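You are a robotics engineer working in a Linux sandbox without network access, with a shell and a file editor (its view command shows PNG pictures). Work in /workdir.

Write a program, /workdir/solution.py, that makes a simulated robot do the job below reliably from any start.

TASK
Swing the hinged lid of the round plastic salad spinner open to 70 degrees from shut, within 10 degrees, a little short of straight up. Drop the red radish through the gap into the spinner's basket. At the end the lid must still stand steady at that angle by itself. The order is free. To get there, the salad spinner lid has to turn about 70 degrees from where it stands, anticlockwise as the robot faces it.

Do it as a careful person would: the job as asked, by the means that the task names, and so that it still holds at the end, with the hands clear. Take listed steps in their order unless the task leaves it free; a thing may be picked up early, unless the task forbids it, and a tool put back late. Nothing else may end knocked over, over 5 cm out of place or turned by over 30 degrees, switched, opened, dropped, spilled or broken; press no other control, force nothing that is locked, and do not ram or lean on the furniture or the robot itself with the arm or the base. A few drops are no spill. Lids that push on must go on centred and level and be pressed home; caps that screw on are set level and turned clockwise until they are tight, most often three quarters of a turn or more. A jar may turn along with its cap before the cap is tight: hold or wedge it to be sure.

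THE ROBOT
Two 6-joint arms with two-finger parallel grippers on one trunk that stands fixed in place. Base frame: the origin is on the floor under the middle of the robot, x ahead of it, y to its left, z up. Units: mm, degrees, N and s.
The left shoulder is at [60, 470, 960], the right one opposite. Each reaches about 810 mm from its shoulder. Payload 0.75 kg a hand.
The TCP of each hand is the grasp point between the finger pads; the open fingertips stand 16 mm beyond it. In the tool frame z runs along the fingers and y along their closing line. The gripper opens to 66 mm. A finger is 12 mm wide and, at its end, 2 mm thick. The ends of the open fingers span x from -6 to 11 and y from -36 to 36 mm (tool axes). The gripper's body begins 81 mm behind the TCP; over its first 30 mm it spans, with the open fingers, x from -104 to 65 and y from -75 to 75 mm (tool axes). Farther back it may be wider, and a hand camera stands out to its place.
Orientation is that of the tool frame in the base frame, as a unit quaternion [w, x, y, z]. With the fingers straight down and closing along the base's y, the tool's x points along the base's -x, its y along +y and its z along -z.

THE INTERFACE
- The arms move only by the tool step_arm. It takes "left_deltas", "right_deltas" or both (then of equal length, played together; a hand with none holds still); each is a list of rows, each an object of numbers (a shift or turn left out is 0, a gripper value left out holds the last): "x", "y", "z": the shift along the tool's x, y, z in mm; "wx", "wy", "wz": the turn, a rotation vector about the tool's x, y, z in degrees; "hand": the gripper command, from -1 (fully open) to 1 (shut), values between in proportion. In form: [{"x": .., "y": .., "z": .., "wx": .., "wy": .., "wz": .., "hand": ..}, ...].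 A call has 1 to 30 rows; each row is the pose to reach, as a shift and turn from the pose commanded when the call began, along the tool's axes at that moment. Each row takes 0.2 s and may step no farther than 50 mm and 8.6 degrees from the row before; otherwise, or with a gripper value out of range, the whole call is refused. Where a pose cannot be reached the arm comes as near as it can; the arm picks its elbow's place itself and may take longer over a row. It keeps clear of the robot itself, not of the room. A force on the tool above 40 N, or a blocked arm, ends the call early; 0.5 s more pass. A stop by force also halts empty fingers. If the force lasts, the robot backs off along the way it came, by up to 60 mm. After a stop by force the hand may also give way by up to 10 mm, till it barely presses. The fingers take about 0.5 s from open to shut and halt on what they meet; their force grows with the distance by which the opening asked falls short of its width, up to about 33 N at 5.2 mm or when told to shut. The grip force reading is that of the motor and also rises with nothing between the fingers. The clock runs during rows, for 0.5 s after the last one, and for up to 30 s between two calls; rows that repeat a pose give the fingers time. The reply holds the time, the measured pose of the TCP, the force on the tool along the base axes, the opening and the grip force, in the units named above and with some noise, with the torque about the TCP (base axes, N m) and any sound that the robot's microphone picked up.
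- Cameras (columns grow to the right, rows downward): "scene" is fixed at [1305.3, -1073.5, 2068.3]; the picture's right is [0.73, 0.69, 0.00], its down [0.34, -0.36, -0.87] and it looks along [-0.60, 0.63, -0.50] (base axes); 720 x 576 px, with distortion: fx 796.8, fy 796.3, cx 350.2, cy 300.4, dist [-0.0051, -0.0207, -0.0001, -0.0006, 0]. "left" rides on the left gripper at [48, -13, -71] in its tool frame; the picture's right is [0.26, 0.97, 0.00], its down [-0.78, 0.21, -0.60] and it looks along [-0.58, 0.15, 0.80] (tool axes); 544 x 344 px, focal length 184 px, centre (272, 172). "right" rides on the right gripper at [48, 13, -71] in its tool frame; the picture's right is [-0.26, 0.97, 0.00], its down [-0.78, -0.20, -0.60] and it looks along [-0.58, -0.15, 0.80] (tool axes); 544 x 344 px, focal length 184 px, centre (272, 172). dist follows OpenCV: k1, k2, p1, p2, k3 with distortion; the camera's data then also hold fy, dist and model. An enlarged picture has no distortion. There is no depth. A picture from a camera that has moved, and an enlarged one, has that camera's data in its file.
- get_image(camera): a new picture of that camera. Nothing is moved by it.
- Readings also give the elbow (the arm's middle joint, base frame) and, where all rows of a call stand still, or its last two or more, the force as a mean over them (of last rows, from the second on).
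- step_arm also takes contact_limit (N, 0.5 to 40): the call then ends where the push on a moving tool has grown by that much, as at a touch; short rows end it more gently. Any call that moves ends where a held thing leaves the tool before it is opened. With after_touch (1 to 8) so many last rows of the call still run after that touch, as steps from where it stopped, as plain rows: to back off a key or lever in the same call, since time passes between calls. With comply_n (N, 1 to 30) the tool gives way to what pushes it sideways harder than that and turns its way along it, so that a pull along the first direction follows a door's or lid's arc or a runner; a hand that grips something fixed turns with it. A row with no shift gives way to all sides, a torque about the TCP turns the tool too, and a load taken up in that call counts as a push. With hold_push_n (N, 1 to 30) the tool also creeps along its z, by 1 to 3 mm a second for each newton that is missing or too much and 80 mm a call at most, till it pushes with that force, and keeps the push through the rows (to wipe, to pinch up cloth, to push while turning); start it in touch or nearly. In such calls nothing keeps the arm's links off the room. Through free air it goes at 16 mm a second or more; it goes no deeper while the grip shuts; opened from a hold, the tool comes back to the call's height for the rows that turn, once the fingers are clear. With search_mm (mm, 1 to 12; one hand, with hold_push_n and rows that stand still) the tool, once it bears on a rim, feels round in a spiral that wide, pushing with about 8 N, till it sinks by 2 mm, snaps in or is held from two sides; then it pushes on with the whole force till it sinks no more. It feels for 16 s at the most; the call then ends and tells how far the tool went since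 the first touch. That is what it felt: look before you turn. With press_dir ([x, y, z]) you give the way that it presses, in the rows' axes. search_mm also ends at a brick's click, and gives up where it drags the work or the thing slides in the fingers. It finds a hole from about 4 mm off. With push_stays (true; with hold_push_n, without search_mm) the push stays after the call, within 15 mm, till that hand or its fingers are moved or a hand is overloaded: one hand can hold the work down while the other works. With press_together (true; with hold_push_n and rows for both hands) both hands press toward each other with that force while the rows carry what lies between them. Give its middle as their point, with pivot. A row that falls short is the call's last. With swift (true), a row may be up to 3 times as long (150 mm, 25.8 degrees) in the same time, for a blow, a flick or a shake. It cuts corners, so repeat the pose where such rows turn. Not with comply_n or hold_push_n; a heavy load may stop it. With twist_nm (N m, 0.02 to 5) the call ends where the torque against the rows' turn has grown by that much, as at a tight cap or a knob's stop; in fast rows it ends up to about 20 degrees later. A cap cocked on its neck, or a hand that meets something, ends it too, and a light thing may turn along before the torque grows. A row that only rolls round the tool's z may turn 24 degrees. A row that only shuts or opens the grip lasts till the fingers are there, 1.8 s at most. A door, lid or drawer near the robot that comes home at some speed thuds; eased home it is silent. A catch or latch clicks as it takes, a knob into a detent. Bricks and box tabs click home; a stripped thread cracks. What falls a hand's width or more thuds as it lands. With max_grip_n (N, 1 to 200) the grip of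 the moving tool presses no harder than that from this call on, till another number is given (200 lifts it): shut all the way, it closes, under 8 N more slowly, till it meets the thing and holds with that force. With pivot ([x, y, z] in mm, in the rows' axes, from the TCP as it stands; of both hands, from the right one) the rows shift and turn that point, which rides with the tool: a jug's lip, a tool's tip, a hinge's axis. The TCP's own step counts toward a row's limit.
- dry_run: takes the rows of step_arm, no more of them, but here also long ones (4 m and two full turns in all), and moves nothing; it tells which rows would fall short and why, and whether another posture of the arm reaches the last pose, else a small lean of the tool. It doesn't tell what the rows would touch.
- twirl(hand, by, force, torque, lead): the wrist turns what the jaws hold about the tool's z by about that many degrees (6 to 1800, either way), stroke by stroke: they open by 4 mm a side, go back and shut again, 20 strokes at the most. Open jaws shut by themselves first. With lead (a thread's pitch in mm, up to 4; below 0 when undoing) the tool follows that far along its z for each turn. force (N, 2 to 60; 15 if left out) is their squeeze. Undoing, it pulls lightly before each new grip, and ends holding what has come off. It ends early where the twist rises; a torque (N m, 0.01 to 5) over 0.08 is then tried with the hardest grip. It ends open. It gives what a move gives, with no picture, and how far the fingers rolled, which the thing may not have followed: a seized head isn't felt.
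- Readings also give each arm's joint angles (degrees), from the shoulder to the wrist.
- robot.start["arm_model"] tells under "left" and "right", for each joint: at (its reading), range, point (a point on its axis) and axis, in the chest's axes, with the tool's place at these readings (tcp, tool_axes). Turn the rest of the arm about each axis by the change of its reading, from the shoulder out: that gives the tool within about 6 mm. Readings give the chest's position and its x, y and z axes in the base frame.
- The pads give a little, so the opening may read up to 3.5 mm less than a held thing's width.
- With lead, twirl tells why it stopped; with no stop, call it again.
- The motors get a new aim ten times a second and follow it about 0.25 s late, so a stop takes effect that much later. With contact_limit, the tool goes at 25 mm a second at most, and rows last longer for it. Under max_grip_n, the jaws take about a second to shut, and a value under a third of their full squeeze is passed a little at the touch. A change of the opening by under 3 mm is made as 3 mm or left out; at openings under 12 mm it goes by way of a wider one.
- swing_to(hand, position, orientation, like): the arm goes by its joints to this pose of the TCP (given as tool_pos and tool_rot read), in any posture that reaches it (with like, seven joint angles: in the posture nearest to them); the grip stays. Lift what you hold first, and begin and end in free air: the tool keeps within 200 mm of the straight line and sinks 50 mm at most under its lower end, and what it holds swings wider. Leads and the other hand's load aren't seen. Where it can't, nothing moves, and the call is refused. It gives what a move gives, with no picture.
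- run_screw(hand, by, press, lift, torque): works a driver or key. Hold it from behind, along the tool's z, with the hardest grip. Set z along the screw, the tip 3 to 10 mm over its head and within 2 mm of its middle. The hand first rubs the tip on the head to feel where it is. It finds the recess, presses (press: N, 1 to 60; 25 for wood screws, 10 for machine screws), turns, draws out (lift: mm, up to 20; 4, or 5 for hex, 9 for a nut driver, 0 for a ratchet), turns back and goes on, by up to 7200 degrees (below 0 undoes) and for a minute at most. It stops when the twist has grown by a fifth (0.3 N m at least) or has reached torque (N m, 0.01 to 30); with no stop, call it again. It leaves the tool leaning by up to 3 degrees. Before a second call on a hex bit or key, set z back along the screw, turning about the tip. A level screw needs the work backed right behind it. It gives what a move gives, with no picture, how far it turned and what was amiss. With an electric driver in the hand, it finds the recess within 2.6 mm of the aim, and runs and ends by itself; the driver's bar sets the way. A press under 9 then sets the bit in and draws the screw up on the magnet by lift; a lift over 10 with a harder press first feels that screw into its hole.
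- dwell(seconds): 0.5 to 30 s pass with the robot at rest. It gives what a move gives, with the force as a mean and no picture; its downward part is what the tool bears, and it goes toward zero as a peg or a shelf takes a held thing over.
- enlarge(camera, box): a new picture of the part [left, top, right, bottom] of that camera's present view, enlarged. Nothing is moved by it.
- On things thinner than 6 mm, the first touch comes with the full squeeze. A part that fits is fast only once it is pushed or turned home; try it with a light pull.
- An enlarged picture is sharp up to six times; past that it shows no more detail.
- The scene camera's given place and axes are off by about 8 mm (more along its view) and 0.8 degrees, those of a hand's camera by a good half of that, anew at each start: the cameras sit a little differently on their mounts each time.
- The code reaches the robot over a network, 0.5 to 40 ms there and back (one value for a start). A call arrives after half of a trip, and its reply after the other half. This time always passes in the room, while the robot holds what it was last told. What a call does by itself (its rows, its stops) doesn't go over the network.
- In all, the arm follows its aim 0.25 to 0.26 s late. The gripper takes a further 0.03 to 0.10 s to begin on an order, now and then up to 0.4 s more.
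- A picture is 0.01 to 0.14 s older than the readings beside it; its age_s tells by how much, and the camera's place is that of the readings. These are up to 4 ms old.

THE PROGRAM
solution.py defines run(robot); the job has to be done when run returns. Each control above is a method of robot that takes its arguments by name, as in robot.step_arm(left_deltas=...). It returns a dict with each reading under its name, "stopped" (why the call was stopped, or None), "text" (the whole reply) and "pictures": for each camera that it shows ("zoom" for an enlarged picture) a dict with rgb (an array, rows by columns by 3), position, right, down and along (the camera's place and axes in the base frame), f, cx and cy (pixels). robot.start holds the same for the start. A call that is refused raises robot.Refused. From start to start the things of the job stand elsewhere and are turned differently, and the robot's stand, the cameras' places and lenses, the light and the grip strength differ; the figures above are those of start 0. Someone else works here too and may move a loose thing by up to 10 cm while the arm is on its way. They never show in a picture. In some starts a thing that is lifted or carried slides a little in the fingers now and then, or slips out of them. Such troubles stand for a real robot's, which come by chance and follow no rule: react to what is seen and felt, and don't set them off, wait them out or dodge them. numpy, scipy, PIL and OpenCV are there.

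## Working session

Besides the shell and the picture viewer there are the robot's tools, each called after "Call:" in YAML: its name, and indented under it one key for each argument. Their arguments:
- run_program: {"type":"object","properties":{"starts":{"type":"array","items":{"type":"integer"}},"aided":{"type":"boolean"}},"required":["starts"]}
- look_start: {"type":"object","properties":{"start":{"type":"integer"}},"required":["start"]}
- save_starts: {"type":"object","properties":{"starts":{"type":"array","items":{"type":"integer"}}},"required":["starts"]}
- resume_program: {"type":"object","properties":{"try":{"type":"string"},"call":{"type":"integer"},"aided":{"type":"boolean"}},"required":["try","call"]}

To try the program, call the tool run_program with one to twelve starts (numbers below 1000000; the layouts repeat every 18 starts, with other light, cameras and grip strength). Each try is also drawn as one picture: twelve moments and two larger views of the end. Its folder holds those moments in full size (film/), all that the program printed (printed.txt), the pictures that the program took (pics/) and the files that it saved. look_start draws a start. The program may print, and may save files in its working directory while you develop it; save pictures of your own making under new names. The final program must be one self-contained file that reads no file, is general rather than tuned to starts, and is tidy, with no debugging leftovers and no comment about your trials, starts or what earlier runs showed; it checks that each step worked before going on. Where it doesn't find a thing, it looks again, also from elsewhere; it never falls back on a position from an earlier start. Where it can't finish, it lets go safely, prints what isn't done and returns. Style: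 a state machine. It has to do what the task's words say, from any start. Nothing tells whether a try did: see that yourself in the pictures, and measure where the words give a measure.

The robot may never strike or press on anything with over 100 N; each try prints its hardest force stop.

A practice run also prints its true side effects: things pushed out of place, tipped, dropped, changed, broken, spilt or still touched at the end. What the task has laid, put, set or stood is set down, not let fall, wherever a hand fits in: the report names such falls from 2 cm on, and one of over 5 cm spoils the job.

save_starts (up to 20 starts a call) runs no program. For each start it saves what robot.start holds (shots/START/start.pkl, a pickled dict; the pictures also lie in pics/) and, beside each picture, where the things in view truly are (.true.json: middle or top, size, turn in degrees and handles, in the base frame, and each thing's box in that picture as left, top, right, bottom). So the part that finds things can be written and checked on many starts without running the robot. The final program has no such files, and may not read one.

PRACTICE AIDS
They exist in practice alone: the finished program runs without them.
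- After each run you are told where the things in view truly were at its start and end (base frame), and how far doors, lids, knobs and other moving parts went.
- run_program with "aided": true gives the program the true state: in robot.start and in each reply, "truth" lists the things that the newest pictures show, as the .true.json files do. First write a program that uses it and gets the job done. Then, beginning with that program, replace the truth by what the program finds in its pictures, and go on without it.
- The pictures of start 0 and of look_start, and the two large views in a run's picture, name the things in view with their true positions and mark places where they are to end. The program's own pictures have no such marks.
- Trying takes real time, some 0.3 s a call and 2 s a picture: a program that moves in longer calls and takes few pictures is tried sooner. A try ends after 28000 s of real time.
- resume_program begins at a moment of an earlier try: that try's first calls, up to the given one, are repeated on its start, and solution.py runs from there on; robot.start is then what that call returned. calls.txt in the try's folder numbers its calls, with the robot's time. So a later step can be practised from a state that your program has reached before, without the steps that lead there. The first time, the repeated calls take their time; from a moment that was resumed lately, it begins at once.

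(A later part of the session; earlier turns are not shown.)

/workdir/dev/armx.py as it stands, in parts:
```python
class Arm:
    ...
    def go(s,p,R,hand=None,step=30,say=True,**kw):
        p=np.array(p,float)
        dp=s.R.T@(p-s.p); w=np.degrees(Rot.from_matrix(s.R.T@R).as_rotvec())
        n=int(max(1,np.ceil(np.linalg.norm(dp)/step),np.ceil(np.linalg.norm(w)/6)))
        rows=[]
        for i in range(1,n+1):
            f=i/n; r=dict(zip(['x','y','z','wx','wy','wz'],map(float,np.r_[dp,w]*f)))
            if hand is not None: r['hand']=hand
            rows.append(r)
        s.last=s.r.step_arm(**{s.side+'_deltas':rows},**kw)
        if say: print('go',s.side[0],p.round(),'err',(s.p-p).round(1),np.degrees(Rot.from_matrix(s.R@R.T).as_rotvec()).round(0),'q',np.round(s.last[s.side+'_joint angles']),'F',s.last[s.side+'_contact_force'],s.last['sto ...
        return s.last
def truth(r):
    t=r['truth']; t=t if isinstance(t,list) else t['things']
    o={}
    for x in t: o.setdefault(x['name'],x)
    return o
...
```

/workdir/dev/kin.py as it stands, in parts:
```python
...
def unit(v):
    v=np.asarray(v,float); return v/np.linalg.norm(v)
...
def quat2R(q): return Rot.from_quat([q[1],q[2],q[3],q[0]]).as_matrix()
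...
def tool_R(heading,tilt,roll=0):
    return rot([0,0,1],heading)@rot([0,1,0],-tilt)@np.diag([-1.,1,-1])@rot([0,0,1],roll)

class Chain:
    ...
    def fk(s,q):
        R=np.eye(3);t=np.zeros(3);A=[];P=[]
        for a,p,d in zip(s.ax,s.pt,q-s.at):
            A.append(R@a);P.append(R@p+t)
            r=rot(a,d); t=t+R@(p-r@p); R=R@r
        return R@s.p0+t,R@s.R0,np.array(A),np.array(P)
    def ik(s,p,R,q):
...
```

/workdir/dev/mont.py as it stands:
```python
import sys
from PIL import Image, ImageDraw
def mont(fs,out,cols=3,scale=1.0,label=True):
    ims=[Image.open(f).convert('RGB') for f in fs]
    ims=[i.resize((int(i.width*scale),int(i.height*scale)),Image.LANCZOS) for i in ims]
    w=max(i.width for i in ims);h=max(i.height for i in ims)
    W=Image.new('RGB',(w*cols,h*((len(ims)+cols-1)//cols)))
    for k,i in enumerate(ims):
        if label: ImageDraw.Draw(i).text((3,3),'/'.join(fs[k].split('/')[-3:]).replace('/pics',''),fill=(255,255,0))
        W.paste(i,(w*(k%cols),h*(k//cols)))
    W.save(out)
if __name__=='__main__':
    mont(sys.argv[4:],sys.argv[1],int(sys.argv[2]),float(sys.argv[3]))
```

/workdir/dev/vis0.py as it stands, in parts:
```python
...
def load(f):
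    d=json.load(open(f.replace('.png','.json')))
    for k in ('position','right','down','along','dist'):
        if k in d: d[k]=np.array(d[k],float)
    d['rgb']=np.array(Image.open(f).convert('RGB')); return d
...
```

View /workdir/v/a.png

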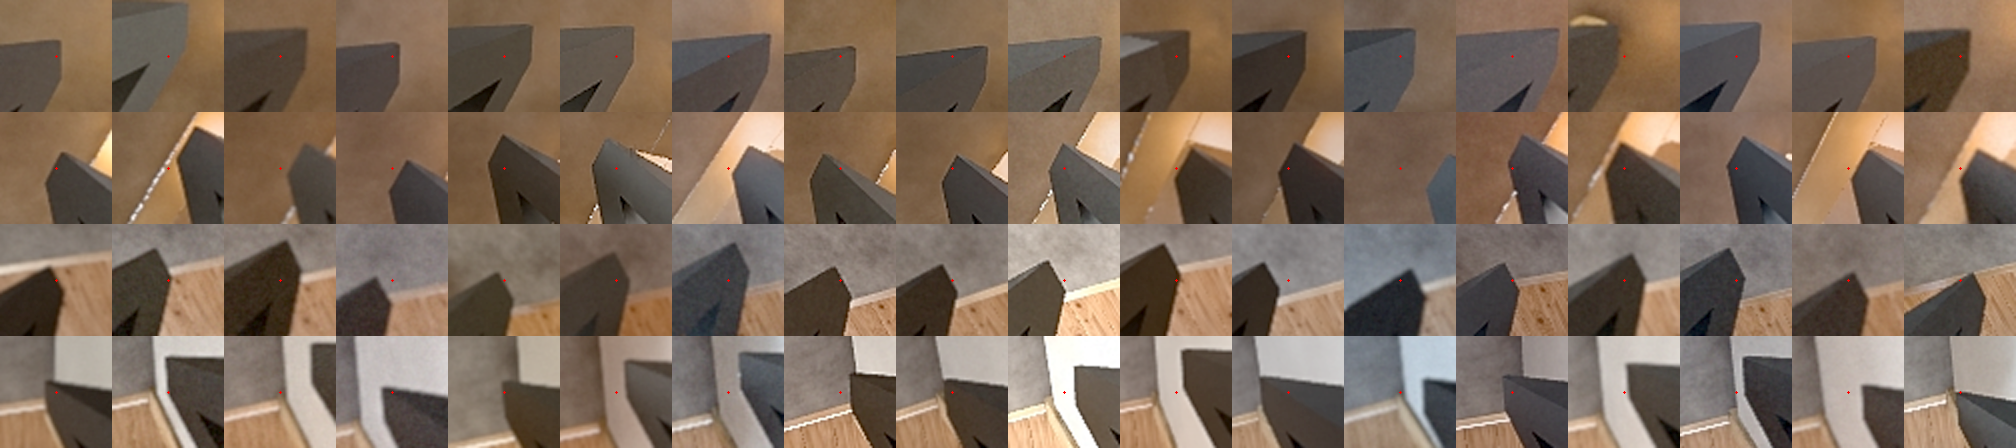

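```bash
cd /workdir/dev && cat > explore4.py <<'EOF'
import pickle
class Tr:
    def __init__(s,robot,side,log):
        s.r=robot;s.side=side;s.ch=Chain(robot.start,side);s.log=log
        s.cp=np.array(robot.start[side+'_tool_pos']);s.cR=quat2R(robot.start[side+'_tool_rot']); s.q=s.ch.at.copy()
    def go(s,p,R,step=30,hand=None):
        p=np.array(p,float)
        dp=s.cR.T@(p-s.cp); w=np.degrees(Rot.from_matrix(s.cR.T@R).as_rotvec())
        n=int(max(1,np.ceil(np.linalg.norm(dp)/step),np.ceil(np.linalg.norm(w)/6)))
        rows=[];qs=[];q=s.q
        for i in range(1,n+1):
            f=i/n; rows.append(dict(zip(['x','y','z','wx','wy','wz'],map(float,np.r_[dp,w]*f))))
            if hand is not None: rows[-1]['hand']=hand
            q=s.ch.ik(s.cp+(p-s.cp)*f,s.cR@Rot.from_rotvec(np.radians(w*f)).as_matrix(),q)
            if q is None or q[2]<25 or abs(q[4])<15: return False
            qs.append(q)
        r=s.r.step_arm(**{s.side+'_deltas':rows}); s.cp,s.cR,s.q=p,R,q
        s.log.append(dict(side=s.side,qs=qs,p=p,R=R,r={k:v for k,v in r.items() if k not in('truth','pictures')}))
        if r['stopped']: print(r['stopped'])
        return True
def run(robot):
    T=truth(robot.start); c=np.array(T['salad spinner lid']['centre']); rad=np.array(T['radish']['centre'])
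    rng=np.random.default_rng(int(rad[0])); log=[]
    L=Tr(robot,'left',log); Rr=Tr(robot,'right',log)
    def jitter(A,n):
        p0,R0=A.cp,A.cR
        for i in range(n):
            a=rng.choice([3,8,20]); A.go(p0+rng.uniform(-a,a,3),R0@Rot.from_rotvec(np.radians(rng.uniform(-a,a,3)/6)).as_matrix(),step=rng.choice([8,30]))
    L.go([330,300,1230],tool_R(-30,20)); jitter(L,4); robot.get_image(camera='left')
    for p,R in [([c[0]-130,c[1]-30,1200],tool_R(-20,20)),([c[0]-110,c[1]-100,1170],tool_R(-10,35,20)),([c[0]-120,c[1]-150,1130],tool_R(0,55,-30)),([c[0]-130,c[1]-160,1110],tool_R(0,70,30))]:
        print(L.go(p,R)); jitter(L,8); robot.get_image(camera='left')
    print(L.go([330,0,1150],tool_R(-55,30))); print(L.go([340,-10,1000],tool_R(-55,20))); jitter(L,10); robot.get_image(camera='left')
    L.go([330,0,1200],tool_R(-55,30)); L.go([300,400,1200],tool_R(-10,10))
    for p,R in [([c[0]-150,c[1]-180,1180],tool_R(45,35)),(rad+[-20,-30,140],tool_R(45,20)),(rad+[-10,-15,70],tool_R(45,20))]:
        print(Rr.go(p,R)); jitter(Rr,8); robot.get_image(camera='right')
    robot.enlarge(camera='right',box=[150,0,422,172])
    pickle.dump(dict(log=log,start={k:v for k,v in robot.start.items() if k!='pictures'}),open('log.pkl','wb'))
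EOF
cat kin.py armx.py explore4.py > ../solution.py
```

```text
(no output)
```

Call:
run_program:
  starts: [1,5,12]
  aided: true

```text
start 1: the program ran to its end; ended at 88 s after 87 calls; force stops 0; side effects: none; picture: runs/006_start1/film.png
truly, at the start (base frame, mm): salad spinner lid middle [530.0, 150.0, 1039.0], turned to -0.0 degrees (shut 0.0, open 100.0); radish middle [289.0, -164.0, 924.0], turned 162.0 degrees; walnut middle [400.0, 348.0, 925.0], turned -90.0 degrees; salad spinner crank middle [579.0, 150.0, 1082.0], turned to 0.0 degrees (shut 0.0, open 360.0); salad spinner middle [530.0, 161.0, 970.0], turned 0.0 degrees; spinner basket middle [530.0, 150.0, 953.0], turned to 0.0 degrees (shut 0.0, open 360.0)
truly, at the end (base frame, mm): salad spinner lid middle [530.0, 150.0, 1039.0], turned to -0.0 degrees (shut 0.0, open 100.0); radish middle [289.0, -164.0, 924.0], turned 162.0 degrees; walnut middle [400.0, 348.0, 925.0], turned -90.0 degrees; peninsula outer top drawer middle [479.0, -36.0, 747.0], slid to 0.0 (shut 0.0, open 420.0); salad spinner crank middle [579.0, 150.0, 1082.0], turned to 0.0 degrees (shut 0.0, open 360.0); salad spinner middle [530.0, 161.0, 970.0], turned 0.0 degrees; spinner basket middle [530.0, 150.0, 953.0], turned to 0.0 degrees (shut 0.0, open 360.0)
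truly, parts that move: salad spinner lid turns from 0 (shut) to 100 (open) degrees: -0 at the start, -0 to -0 on the way, -0 at the end; salad spinner crank turns from 0 (shut) to 360 (open) degrees: 0 at the start, 0 to 0 on the way, 0 at the end; spinner basket turns from 0 (shut) to 360 (open) degrees: 0 at the start, 0 to 0 on the way, 0 at the end; peninsula outer top drawer slides from 0 (shut) to 420 (open) mm: 0 at the start, 0 to 0 on the way, 0 at the end; peninsula outer second drawer slides from 0 (shut) to 420 (open) mm: 0 at the start, 0 to 0 on the way, 0 at the end; spinner basket turns from 0 (shut) to 360 (open) degrees: 0 at the start, 0 to 0 on the way, 0 at the end
False
True
True
True
True
True
True
True
True

start 5: the program ran to its end; ended at 81 s after 85 calls; force stops 0; side effects: none; picture: runs/006_start5/film.png
truly, at the start (base frame, mm): salad spinner lid middle [580.0, 150.0, 1039.0], turned to -0.0 degrees (shut 0.0, open 100.0); radish middle [346.0, -64.0, 924.0], turned -71.0 degrees; walnut middle [450.0, 472.0, 925.0], turned -90.0 degrees
truly, at the end (base frame, mm): salad spinner lid middle [580.0, 150.0, 1039.0], turned to -0.0 degrees (shut 0.0, open 100.0); radish middle [346.0, -64.0, 924.0], turned -71.0 degrees; peninsula outer top drawer middle [529.0, -36.0, 747.0], slid to 0.0 (shut 0.0, open 420.0); spinner basket middle [580.0, 150.0, 953.0], turned to 0.0 degrees (shut 0.0, open 360.0); salad spinner middle [580.0, 161.0, 970.0], turned 0.0 degrees; salad spinner crank middle [629.0, 150.0, 1082.0], turned to 0.0 degrees (shut 0.0, open 360.0)
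truly, parts that move: salad spinner lid turns from 0 (shut) to 100 (open) degrees: -0 at the start, -0 to -0 on the way, -0 at the end; salad spinner crank turns from 0 (shut) to 360 (open) degrees: 0 at the start, 0 to 0 on the way, 0 at the end; spinner basket turns from 0 (shut) to 360 (open) degrees: 0 at the start, 0 to 0 on the way, 0 at the end; peninsula outer top drawer slides from 0 (shut) to 420 (open) mm: 0 at the start, 0 to 0 on the way, 0 at the end; spinner basket turns from 0 (shut) to 360 (open) degrees: 0 at the start, 0 to 0 on the way, 0 at the end
False
False
True
True
True
True
True
True
True

start 12: the program ran to its end; ended at 89 s after 90 calls; force stops 0; side effects: none; picture: runs/006_start12/film.png
truly, at the start (base frame, mm): salad spinner lid middle [530.0, 200.0, 1039.0], turned to -0.0 degrees (shut 0.0, open 100.0); radish middle [456.0, -22.0, 924.0], turned -68.0 degrees; walnut middle [339.0, 450.0, 925.0], turned -90.0 degrees; salad spinner crank middle [579.0, 200.0, 1082.0], turned to 0.0 degrees (shut 0.0, open 360.0); salad spinner middle [530.0, 211.0, 970.0], turned 0.0 degrees; spinner basket middle [530.0, 200.0, 953.0], turned to 0.0 degrees (shut 0.0, open 360.0)
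truly, at the end (base frame, mm): salad spinner lid middle [530.0, 200.0, 1039.0], turned to -0.0 degrees (shut 0.0, open 100.0); radish middle [456.0, -22.0, 924.0], turned -68.0 degrees; spinner basket middle [530.0, 200.0, 953.0], turned to 0.0 degrees (shut 0.0, open 360.0); salad spinner middle [530.0, 211.0, 970.0], turned 0.0 degrees; walnut middle [339.0, 450.0, 925.0], turned -90.0 degrees; salad spinner crank middle [579.0, 200.0, 1082.0], turned to 0.0 degrees (shut 0.0, open 360.0)
truly, parts that move: salad spinner lid turns from 0 (shut) to 100 (open) degrees: -0 at the start, -0 to -0 on the way, -0 at the end; salad spinner crank turns from 0 (shut) to 360 (open) degrees: 0 at the start, 0 to 0 on the way, 0 at the end; spinner basket turns from 0 (shut) to 360 (open) degrees: 0 at the start, 0 to 0 on the way, 0 at the end; peninsula outer second drawer slides from 0 (shut) to 420 (open) mm: 0 at the start, 0 to 0 on the way, 0 at the end
True
True
True
True
True
True
False
True
True
```

```bash
cd /workdir/dev && cat > fric.py <<'EOF'
from kin import *
import pickle, matplotlib; matplotlib.use('Agg'); import matplotlib.pyplot as plt
fig,ax=plt.subplots(3,6,figsize=(20,9))
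for k,s in enumerate((1,5,12)):
    D=pickle.load(open(f'/workdir/runs/006_start{s}/log.pkl','rb'))
    prev={sd:Chain(D['start'],sd).at for sd in ('left','right')}; fe=[]
    for e in D['log']:
        sd=e['side']; q=np.delete(e['r'][sd+'_joint angles'],2); qc=e['qs'][-1]
        fe.append(Chain(D['start'],sd).fk(q)[0]-e['r'][sd+'_tool_pos'])
        for j in range(6):
            ax[k,j].plot(np.clip(q[j]-prev[sd][j],-4,4),q[j]-qc[j],'r.' if sd=='left' else 'b.')
        prev[sd]=q
    print(np.std(fe,0),np.abs(fe).max(0))
plt.tight_layout();plt.savefig('/workdir/v/a.png',dpi=80)
EOF
python3 fric.py; cd ../runs; python3 ../dev/mont.py ../v/b.png 4 0.9 $(ls 006_start1/pics/*.png | grep -v 000_ | tail -8) $(ls 006_start12/pics/*.png | grep -v 000_| tail -8)
```

```text
Traceback (most recent call last):
  File "/workdir/dev/fric.py", line 2, in <module>
    import pickle, matplotlib; matplotlib.use('Agg'); import matplotlib.pyplot as plt
    ^^^^^^^^^^^^^^^^^^^^^^^^^
ModuleNotFoundError: No module named 'matplotlib'
```

View /workdir/v/b.png

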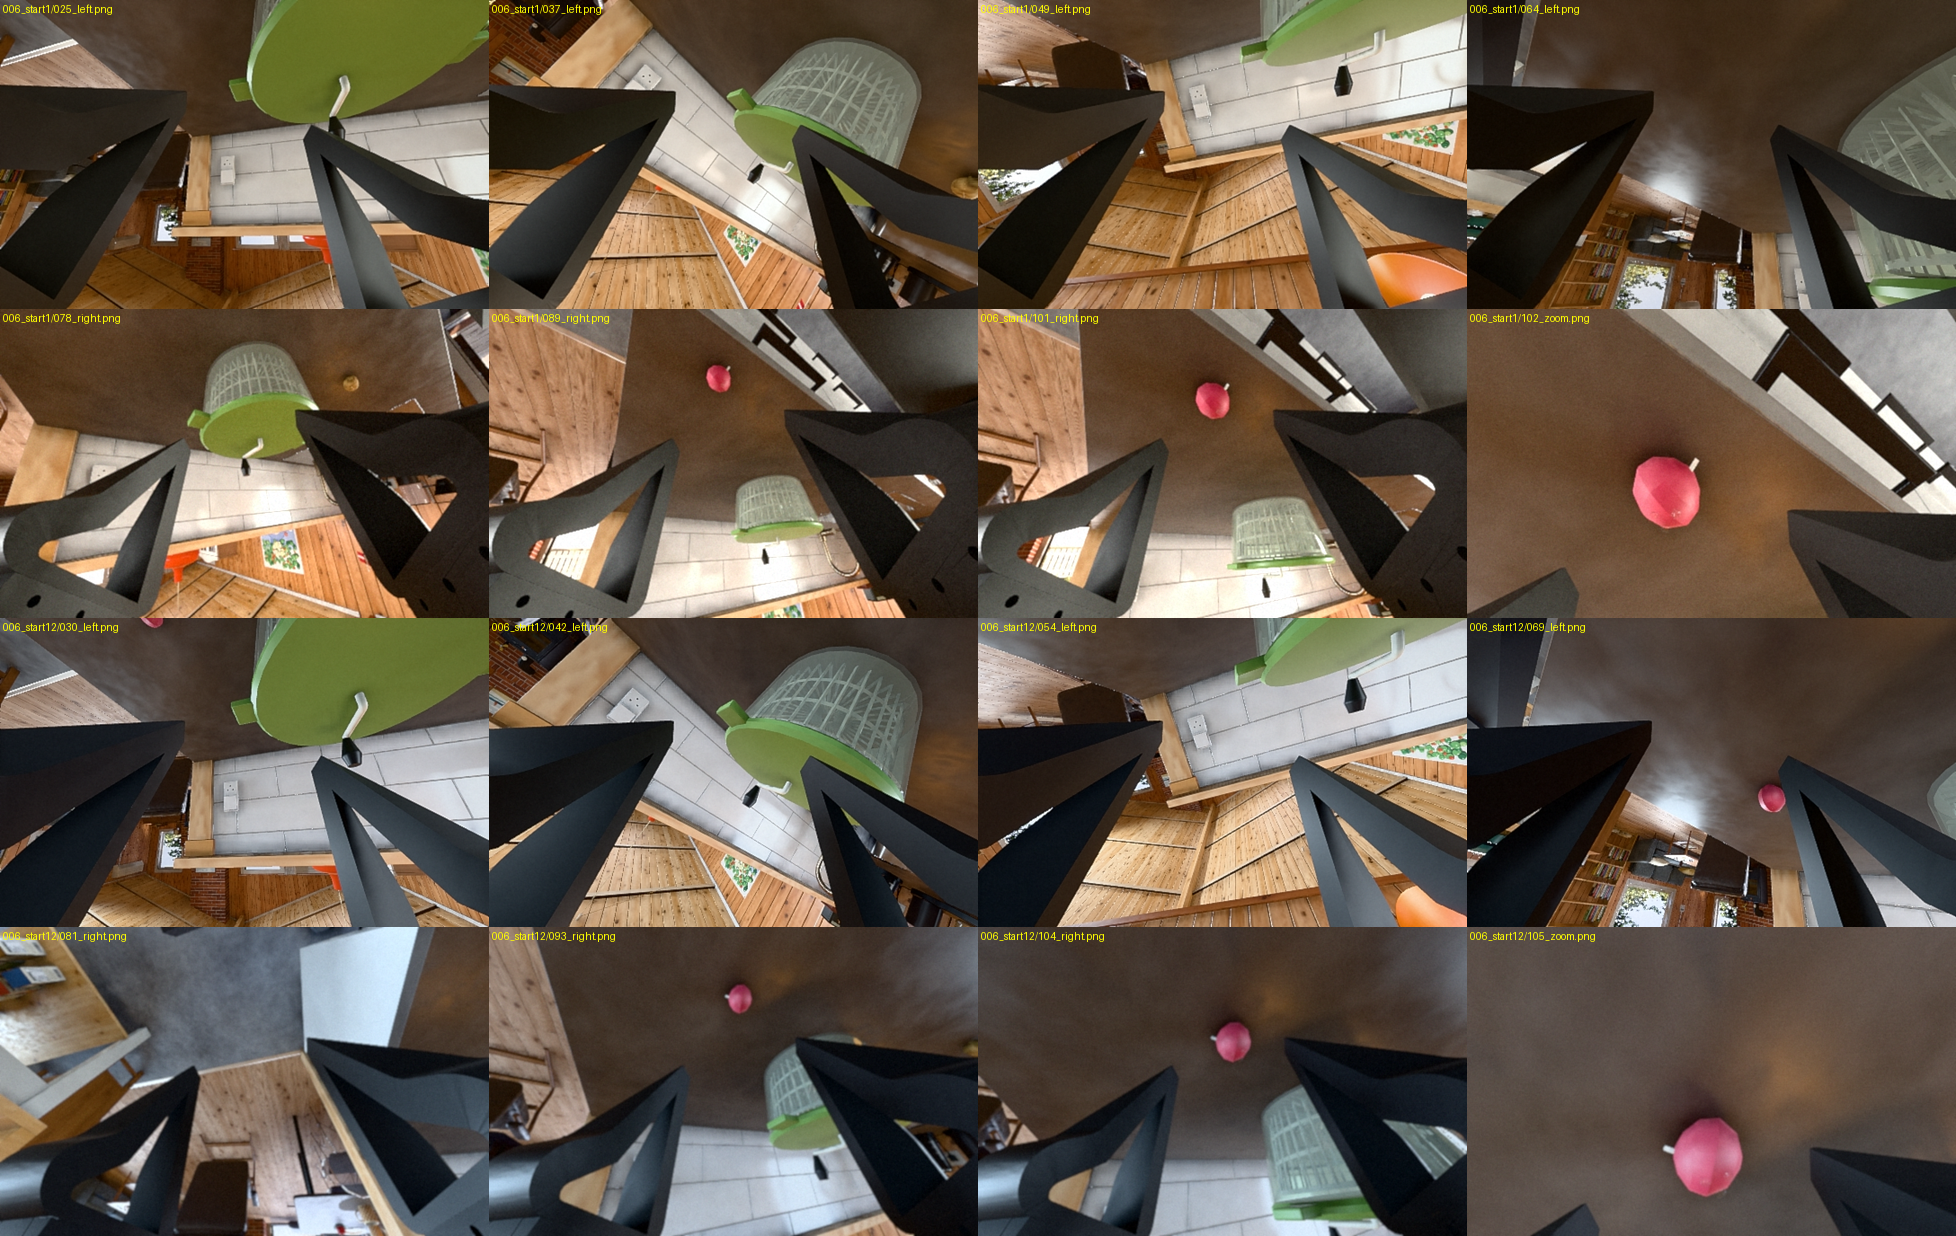

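```bash
cd /workdir/dev && cat > fric.py <<'EOF'
from kin import *
import pickle, cv2
W=np.full((3*240,6*280,3),255,np.uint8)
for k,s in enumerate((1,5,12)):
    D=pickle.load(open(f'/workdir/runs/006_start{s}/log.pkl','rb'))
    prev={sd:Chain(D['start'],sd).at for sd in ('left','right')}; fe=[]
    for j in range(6):
        for g in range(-3,4): cv2.line(W,(j*280+10,k*240+120-g*35),(j*280+270,k*240+120-g*35),(220,220,220) if g else (0,0,0))
        cv2.line(W,(j*280+140,k*240+10),(j*280+140,k*240+230),(0,0,0))
    for e in D['log']:
        sd=e['side']; q=np.delete(e['r'][sd+'_joint angles'],2); qc=e['qs'][-1]
        fe.append(Chain(D['start'],sd).fk(q)[0]-e['r'][sd+'_tool_pos'])
        for j in range(6):
            cv2.circle(W,(int(j*280+140+30*np.clip(q[j]-prev[sd][j],-4,4)),int(k*240+120-35*(q[j]-qc[j]))),2,(0,0,255) if sd=='left' else (255,0,0),-1)
        prev[sd]=q
    print(np.std(fe,0),np.abs(fe).max(0))
cv2.imwrite('/workdir/v/a.png',W)
EOF
python3 fric.py
```

```text
[0.22478815 0.22872591 0.29627932] [0.6974179  0.54226832 0.76531187]
[0.23819846 0.21660045 0.33903273] [0.60030992 0.61764323 0.76376032]
[0.24700254 0.23132135 0.34777396] [0.63543699 0.74671088 0.88476382]
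```

View /workdir/v/a.png

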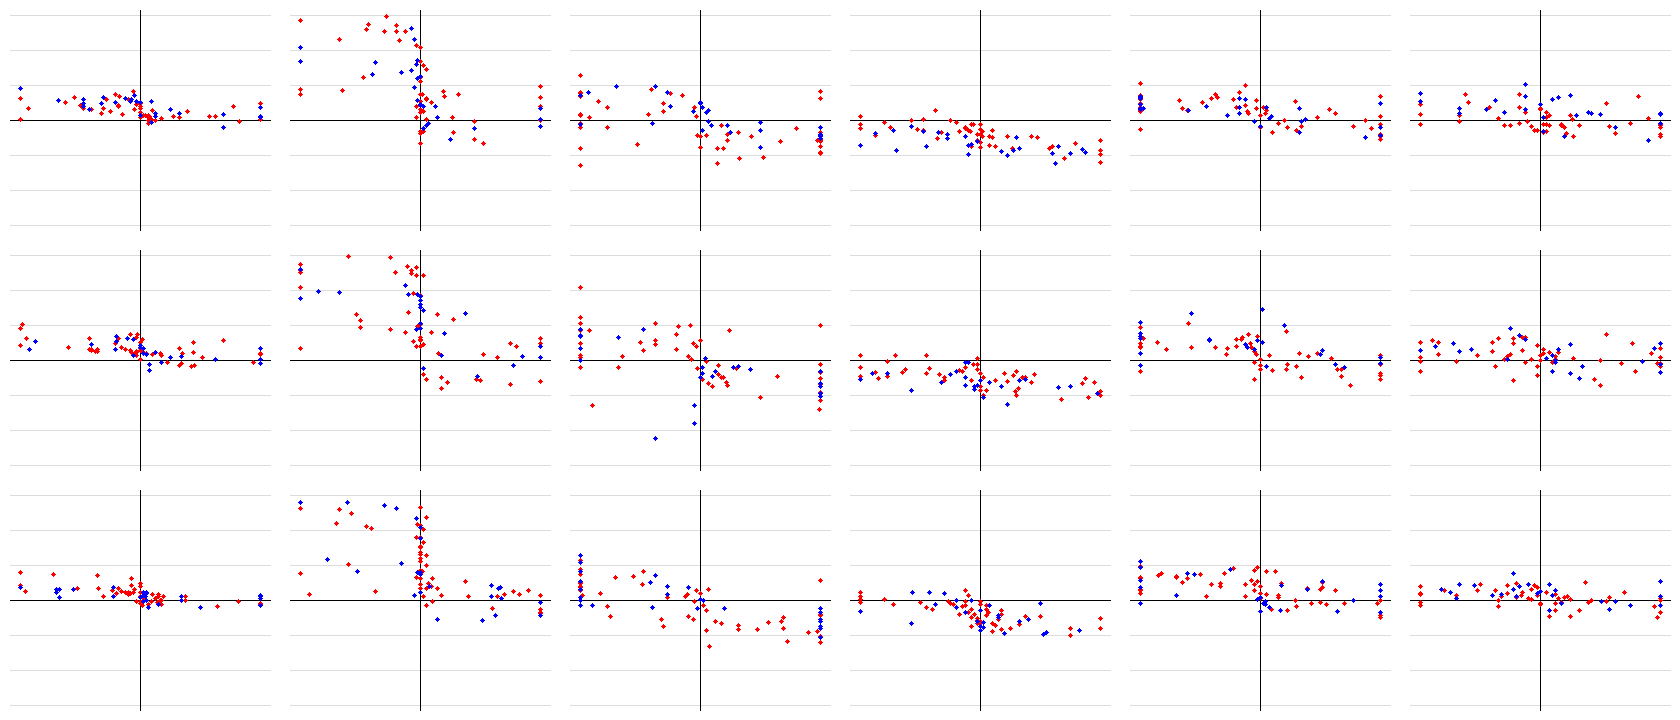

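```bash
cd /workdir/dev && cat > fric2.py <<'EOF'
from kin import *
import pickle
np.set_printoptions(suppress=True,precision=2)
for k,s in enumerate((1,5,12)):
    D=pickle.load(open(f'/workdir/runs/006_start{s}/log.pkl','rb'))
    for sd in ('left','right'):
        ch=Chain(D['start'],sd); X=[];Y=[];G=[];dq=[];prev=ch.at
        for e in D['log']:
            if e['side']!=sd: continue
            q=np.delete(e['r'][sd+'_joint angles'],2); qc=e['qs'][-1]
            p,R,A,P=ch.fk(q); J=np.c_[np.cross(A,p-P)/1000,A]
            X.append(J@np.r_[e['r'][sd+'_contact_force'],e['r'][sd+'_moment']]); Y.append(q-qc); G.append([np.hypot(*(P[4]-P[1])[:2])/500,np.hypot(*(p-P[1])[:2])/500]); dq.append(q-prev);prev=q
        X=np.array(X);Y=np.array(Y);G=np.array(G)
        out=[]
        for j in range(6):
            A=np.c_[X[:,j],np.ones(len(X))]; c=np.linalg.lstsq(A,Y[:,j],rcond=None)[0]; out.append(f'{c[0]:.2f},{c[1]:.2f}({np.std(Y[:,j]-A@c):.2f})')
        print(s,sd,*out)
        if s==12 and sd=='left': print(np.c_[G[:,1],np.array(dq)[:,1],X[:,1],Y[:,1],np.array(dq)[:,2],X[:,2],Y[:,2]][:34])
EOF
python3 fric2.py
```

```text
1 left -0.02,0.26(0.22) -0.04,0.96(1.03) 0.09,-0.22(0.48) -0.10,-0.41(0.31) -0.02,0.25(0.38) 2.96,0.03(0.30)
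1 right 0.21,0.37(0.23) -0.14,0.91(0.82) 0.08,0.07(0.32) -0.63,-0.67(0.23) -0.02,0.20(0.32) 2.14,0.24(0.36)
5 left 0.01,0.29(0.26) 0.01,0.95(1.14) 0.15,0.02(0.47) 0.05,-0.50(0.31) -0.05,0.13(0.39) 1.84,0.09(0.32)
5 right 0.33,0.20(0.19) -0.11,1.17(0.81) 0.09,-0.26(0.66) -0.70,-0.65(0.25) -0.05,0.39(0.43) 1.55,0.15(0.35)
12 left -0.01,0.15(0.22) -0.17,1.03(0.82) 0.11,-0.29(0.39) -0.09,-0.38(0.31) -0.03,0.34(0.34) 1.08,0.04(0.23)
[[  0.63   6.11   1.63  -0.38 -17.99   4.64   0.5 ]
 [  0.64   0.4    1.76  -0.04  -1.1    4.66   0.07]
 [  0.62  -2.4   -1.     1.01   5.6   -4.45  -0.43]
 [  0.64   2.4    1.84  -0.25  -5.6    4.99   0.52]
 [  0.64   0.2    1.61  -0.17  -0.1    4.39   0.26]
 [  0.9   26.4    2.99  -0.34 -25.3    5.86   0.88]
 [  0.91   1.5    3.13   0.52  -3.     6.29  -0.47]
 [  0.91   0.3    2.73   0.47  -0.4    5.31  -0.47]
 [  0.91   0.     4.05   1.11  -0.2    4.86  -0.04]
 [  0.92   0.    -2.13   2.12   2.9   -6.11  -1.19]
 [  0.91   0.2    3.25   0.34  -3.1    6.08  -0.19]
 [  0.92   0.    -2.4    1.77   2.8   -5.83  -0.8 ]
 [  0.9   -1.8    0.77   2.11   0.7   -2.04  -0.66]
 [  0.9    0.4    2.23   0.61  -1.2    5.37  -0.76]
 [  1.03   3.3   -2.73   0.15   6.3   -2.64  -0.61]
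 [  1.04   2.6    3.04   0.1   -3.3    6.29   0.19]
 [  1.05   0.2   -1.8    2.34   5.3   -5.87  -1.03]
 [  1.04  -1.6    1.79   2.04   0.3   -0.26   0.3 ]
 [  1.04   0.     2.66   1.5   -1.3    3.4   -0.56]
 [  1.04  -0.1    2.5    0.63  -2.2    4.55   0.68]
 [  1.04   0.1   -2.14   2.01   0.3   -4.98  -1.34]
 [  1.04   0.    -1.77   1.37   2.3   -3.73  -0.65]
 [  1.06   3.1    2.6    0.24  -6.2    5.91   0.35]
 [  1.09  -1.5   -1.58   0.25  18.4   -1.08  -0.36]
 [  1.11   0.6   -2.58   0.34   2.7   -2.41  -0.61]
 [  1.1    0.     1.09   0.34  -2.8    4.26   0.66]
 [  1.1    0.    -1.62   0.45   0.2   -2.63  -0.3 ]
 [  1.1    0.    -0.85   1.3    0.2   -2.83  -0.86]
 [  1.1    0.     0.09   0.62  -0.4    1.69   0.15]
 [  1.1    0.    -1.7    1.19   0.5   -3.43  -0.62]
 [  1.1   -0.1   -0.08   2.15   1.9   -4.14  -0.83]
 [  1.1    0.1    1.68   0.82  -1.9    3.66   0.44]
 [  1.1    0.2   -0.8    1.26  11.9   -2.55  -1.08]
 [  1.1    0.     0.12   1.52   1.3   -2.76  -0.72]]
12 right 0.21,0.12(0.13) -0.17,1.07(1.02) 0.08,-0.10(0.39) 0.43,-0.43(0.36) -0.02,0.23(0.41) 2.07,0.14(0.23)
```

```bash
cd /workdir/dev && cat > ref.py <<'EOF'
from vis0 import *
im=load('/workdir/runs/006_start12/pics/054_left.png')['rgb']
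c=cv2.resize(im[90:270,90:460],None,fx=4,fy=4,interpolation=cv2.INTER_CUBIC); c=(255*(c/255.)**.6).astype(np.uint8)
for u in range(100,460,20):
    for v in range(100,270,20): cv2.circle(c,((u-90)*4+2,(v-90)*4+2),2,(255,0,0),-1)
    cv2.putText(c,str(u),((u-90)*4-12,14),0,.45,(255,0,0))
for v in range(100,270,20): cv2.putText(c,str(v),(0,(v-90)*4+6),0,.45,(255,0,0))
Image.fromarray(c).save('/workdir/v/a.png')
EOF
python3 ref.py
```

```text
(no output)
```

View /workdir/v/a.png

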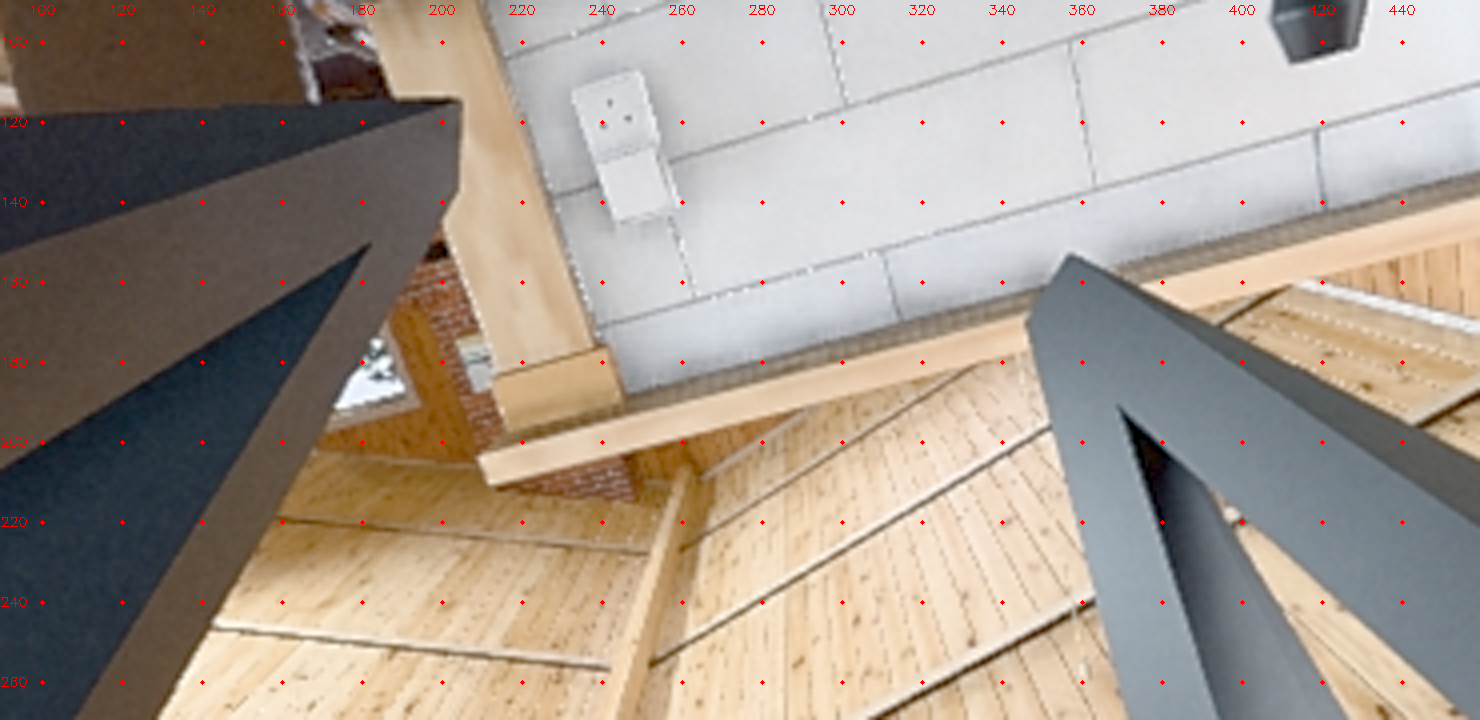

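Call:
save_starts:
  starts: [18,19,20,21,22,23,24,25,26,27,28,29,30,31,32,33,34,35]

```text
shots/18: start.pkl, pics/000_scene.true.json, pics/000_right.true.json, pics/000_left.true.json
shots/19: start.pkl, pics/000_scene.true.json, pics/000_right.true.json, pics/000_left.true.json
shots/20: start.pkl, pics/000_scene.true.json, pics/000_right.true.json, pics/000_left.true.json
shots/21: start.pkl, pics/000_scene.true.json, pics/000_right.true.json, pics/000_left.true.json
shots/22: start.pkl, pics/000_scene.true.json, pics/000_right.true.json, pics/000_left.true.json
shots/23: start.pkl, pics/000_scene.true.json, pics/000_right.true.json, pics/000_left.true.json
shots/24: start.pkl, pics/000_scene.true.json, pics/000_right.true.json, pics/000_left.true.json
shots/25: start.pkl, pics/000_scene.true.json, pics/000_right.true.json, pics/000_left.true.json
shots/26: start.pkl, pics/000_scene.true.json, pics/000_right.true.json, pics/000_left.true.json
shots/27: start.pkl, pics/000_scene.true.json, pics/000_right.true.json, pics/000_left.true.json
shots/28: start.pkl, pics/000_scene.true.json, pics/000_right.true.json, pics/000_left.true.json
shots/29: start.pkl, pics/000_scene.true.json, pics/000_right.true.json, pics/000_left.true.json
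shots/30: start.pkl, pics/000_scene.true.json, pics/000_right.true.json, pics/000_left.true.json
shots/31: start.pkl, pics/000_scene.true.json, pics/000_right.true.json, pics/000_left.true.json
shots/32: start.pkl, pics/000_scene.true.json, pics/000_right.true.json, pics/000_left.true.json
shots/33: start.pkl, pics/000_scene.true.json, pics/000_right.true.json, pics/000_left.true.json
shots/34: start.pkl, pics/000_scene.true.json, pics/000_right.true.json, pics/000_left.true.json
shots/35: start.pkl, pics/000_scene.true.json, pics/000_right.true.json, pics/000_left.true.json
```

```bash
cd /workdir/dev && cat > fingers.py <<'EOF'
from vis0 import *
import glob
from scipy import ndimage, optimize
np.set_printoptions(suppress=True,precision=2)
CT=Rot.from_matrix(np.array([[0.256,0.967,0],[-0.777,0.205,-0.596],[-0.576,0.153,0.803]])).as_matrix(); CP=np.array([48,-13,-71.])
def pr(P,d):
    q=(P-CP-d)@CT.T; return q[...,:2]/q[...,2:]*183.7+[272,172]
def model(m):
    A=np.array([m[0],m[2],16]);B=np.array([m[1],m[2],16])
    return np.array([A+[m[3],m[4],-30],A,B,B+[m[5],m[6],-30]])
picks={-1:[[(92,118.3),(204.5,114.3)],[(204.5,114.3),(204,137)],[(204,137),(129.5,269)]],1:[[(459,205),(357,153)],[(357,153),(346,169)],[(346,169),(371.5,269)]]}
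def res(v):
    out=[]
    for s in (-1,1):
        U=pr(model(v[:7])*[1,s,1],v[7:])
        for k in range(3):
            e=unit(U[k+1]-U[k]); out+=[(np.array(p)-U[k])@[e[1],-e[0]] for p in picks[s][k]]
    return np.r_[out,(v[0]+v[1]-5)/2,(v[2]-33.3)*3]
r=least_squares(res,[7.5,-2.5,33,9,13,-11,3,0,0,0]); print(r.x,np.abs(r.fun).max()); M=model(r.x[:7]); print(M)
def grads(rgb):
    a=cv2.GaussianBlur(np.log(rgb.astype(np.float32)+20),(0,0),1.2)
    return cv2.Sobel(a,cv2.CV_32F,1,0)/8,cv2.Sobel(a,cv2.CV_32F,0,1)/8
def mount(rgbs,M):
    segs=[(M[k]*[1,s,1],M[k+1]*[1,s,1]) for s in (-1,1) for k in range(3)]
    maps=[];pts=[]
    G=[grads(r) for r in rgbs]
    for a,b in segs:
        e=unit(pr(b,0)-pr(a,0))
        acc=0
        for gx,gy in G:
            n=np.linalg.norm(gx*e[1]-gy*e[0],axis=2); t=np.linalg.norm(gx*e[0]+gy*e[1],axis=2)
            acc=acc+np.sqrt(np.maximum(n-t,0))
        maps.append(acc/len(G)); pts.append(a+(b-a)*np.linspace(.08,.92,int(np.linalg.norm(b-a)/1.5))[:,None])
    def score(D):
        s=0
        for m,P in zip(maps,pts):
            u=pr(P[None],D[:,None]); s=s+ndimage.map_coordinates(m,[u[...,1],u[...,0]],order=1).sum(1)
        return s/sum(map(len,pts))
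    g=np.arange(-12,12.1,.8); D=np.stack(np.meshgrid(g,g,g),-1).reshape(-1,3); S=score(D); d=D[S.argmax()]
    second=S[np.linalg.norm(D-d,axis=1)>4].max()
    g=np.arange(-1,1.01,.2); D=d+np.stack(np.meshgrid(g,g,g),-1).reshape(-1,3); S=score(D)
    return D[S.argmax()],S.max(),second
if __name__=='__main__':
    out=[]
    for s in range(36):
        l=mount([load(f'/workdir/shots/{s}/pics/000_left.png')['rgb']],M); r=mount([load(f'/workdir/shots/{s}/pics/000_right.png')['rgb'][:,::-1]],M)
        out+=[l[0],r[0]]
        if s<13: print(s,l[0],np.array(l[1:]),r[0],np.array(r[1:]))
    out=np.array(out); print(out[::2].mean(0),out[1::2].mean(0),out.std(0),np.abs(out-out.mean(0)).max(0))
    for s in (1,5,12):
        for side in ('left','right'):
            ims=[load(f)['rgb'] for f in sorted(glob.glob(f'/workdir/runs/006_start{s}/pics/*{side}.png'))]
            if side=='right': ims=[i[:,::-1] for i in ims]
            print(s,side,mount(ims,M),np.std([mount([i],M)[0] for i in ims],0))
EOF
time python3 fingers.py
```

```text
[  7.46  -2.46  33.3    3.44  23.88 -11.8    3.41  -9.72  -1.2   15.72] 0.5152403671347205
[[ 10.9   57.18 -14.  ]
 [  7.46  33.3   16.  ]
 [ -2.46  33.3   16.  ]
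 [-14.26  36.71 -14.  ]]
0 [-3.   2.6  5.6] [0.39 0.33] [ 2.  -3.6 -3.2] [0.65 0.56]
1 [-11.2   0.8   4.2] [0.4  0.34] [-4.8 -1.2 -1.8] [0.72 0.65]
2 [-6.2 -1.4  5. ] [0.39 0.33] [-7.   6.   0.6] [0.65 0.5 ]
3 [-3.4  1.6  9.6] [0.45 0.32] [ 1.6 -4.   2.6] [0.66 0.53]
4 [-2.4  1.  -6.4] [0.47 0.37] [ 1.4 -1.4  0.6] [0.58 0.48]
5 [-1.2  3.6 -5.8] [0.42 0.36] [-3.   1.2 -1.6] [0.53 0.44]
6 [-2.8 -3.6 -1.6] [0.49 0.39] [-3.4  2.8 -5.2] [0.54 0.42]
7 [ 4.   3.4 -4.8] [0.39 0.31] [-1.   0.6  1.8] [0.68 0.51]
8 [ 1.8 -1.8 -3.4] [0.44 0.39] [ 0.6 -3.4 -1.8] [0.57 0.5 ]
9 [ 1.  -1.2 -8.2] [0.43 0.37] [-4.2 -0.2  4.4] [0.66 0.52]
10 [-5.2  1.4  6.2] [0.41 0.31] [-6.4  0.2 -0.4] [0.69 0.53]
11 [-3.6  1.4  1.2] [0.47 0.36] [-0.2 -7.8 -3.8] [0.6  0.52]
12 [-9.2 -1.8 13. ] [0.35 0.26] [1.6 3.8 2. ] [0.68 0.57]
[-1.4   0.57 -0.43] [ 0.1   0.01 -1.5 ] [4.51 2.86 4.97] [13.65  8.09 13.96]
1 left (array([-11.2,   0.8,   4.2]), np.float64(0.47837405850481246), np.float64(0.35765865131374697)) [0.09 0.09 0.28]
1 right (array([-4.6, -1.2, -2.6]), np.float64(0.5322480730049972), np.float64(0.44767593208270473)) [1.88 0.84 5.53]
5 left (array([-1.4,  3.6, -5.6]), np.float64(0.46215482954625303), np.float64(0.38098976975191123)) [0.1  0.09 0.21]
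5 right (array([-3. ,  1.2, -1.8]), np.float64(0.4116265507811664), np.float64(0.333430390610093)) [0.  0.  0.2]
12 left (array([-9. , -1.2, 13. ]), np.float64(0.4494874358157425), np.float64(0.3407389049637548)) [0.1  0.26 0.  ]
12 right (array([1.6, 3.8, 1.8]), np.float64(0.5694620886725112), np.float64(0.47406486178899504)) [0.14 0.09 0.55]
real	0m36.368s
user	0m34.513s
sys	0m1.736s
```

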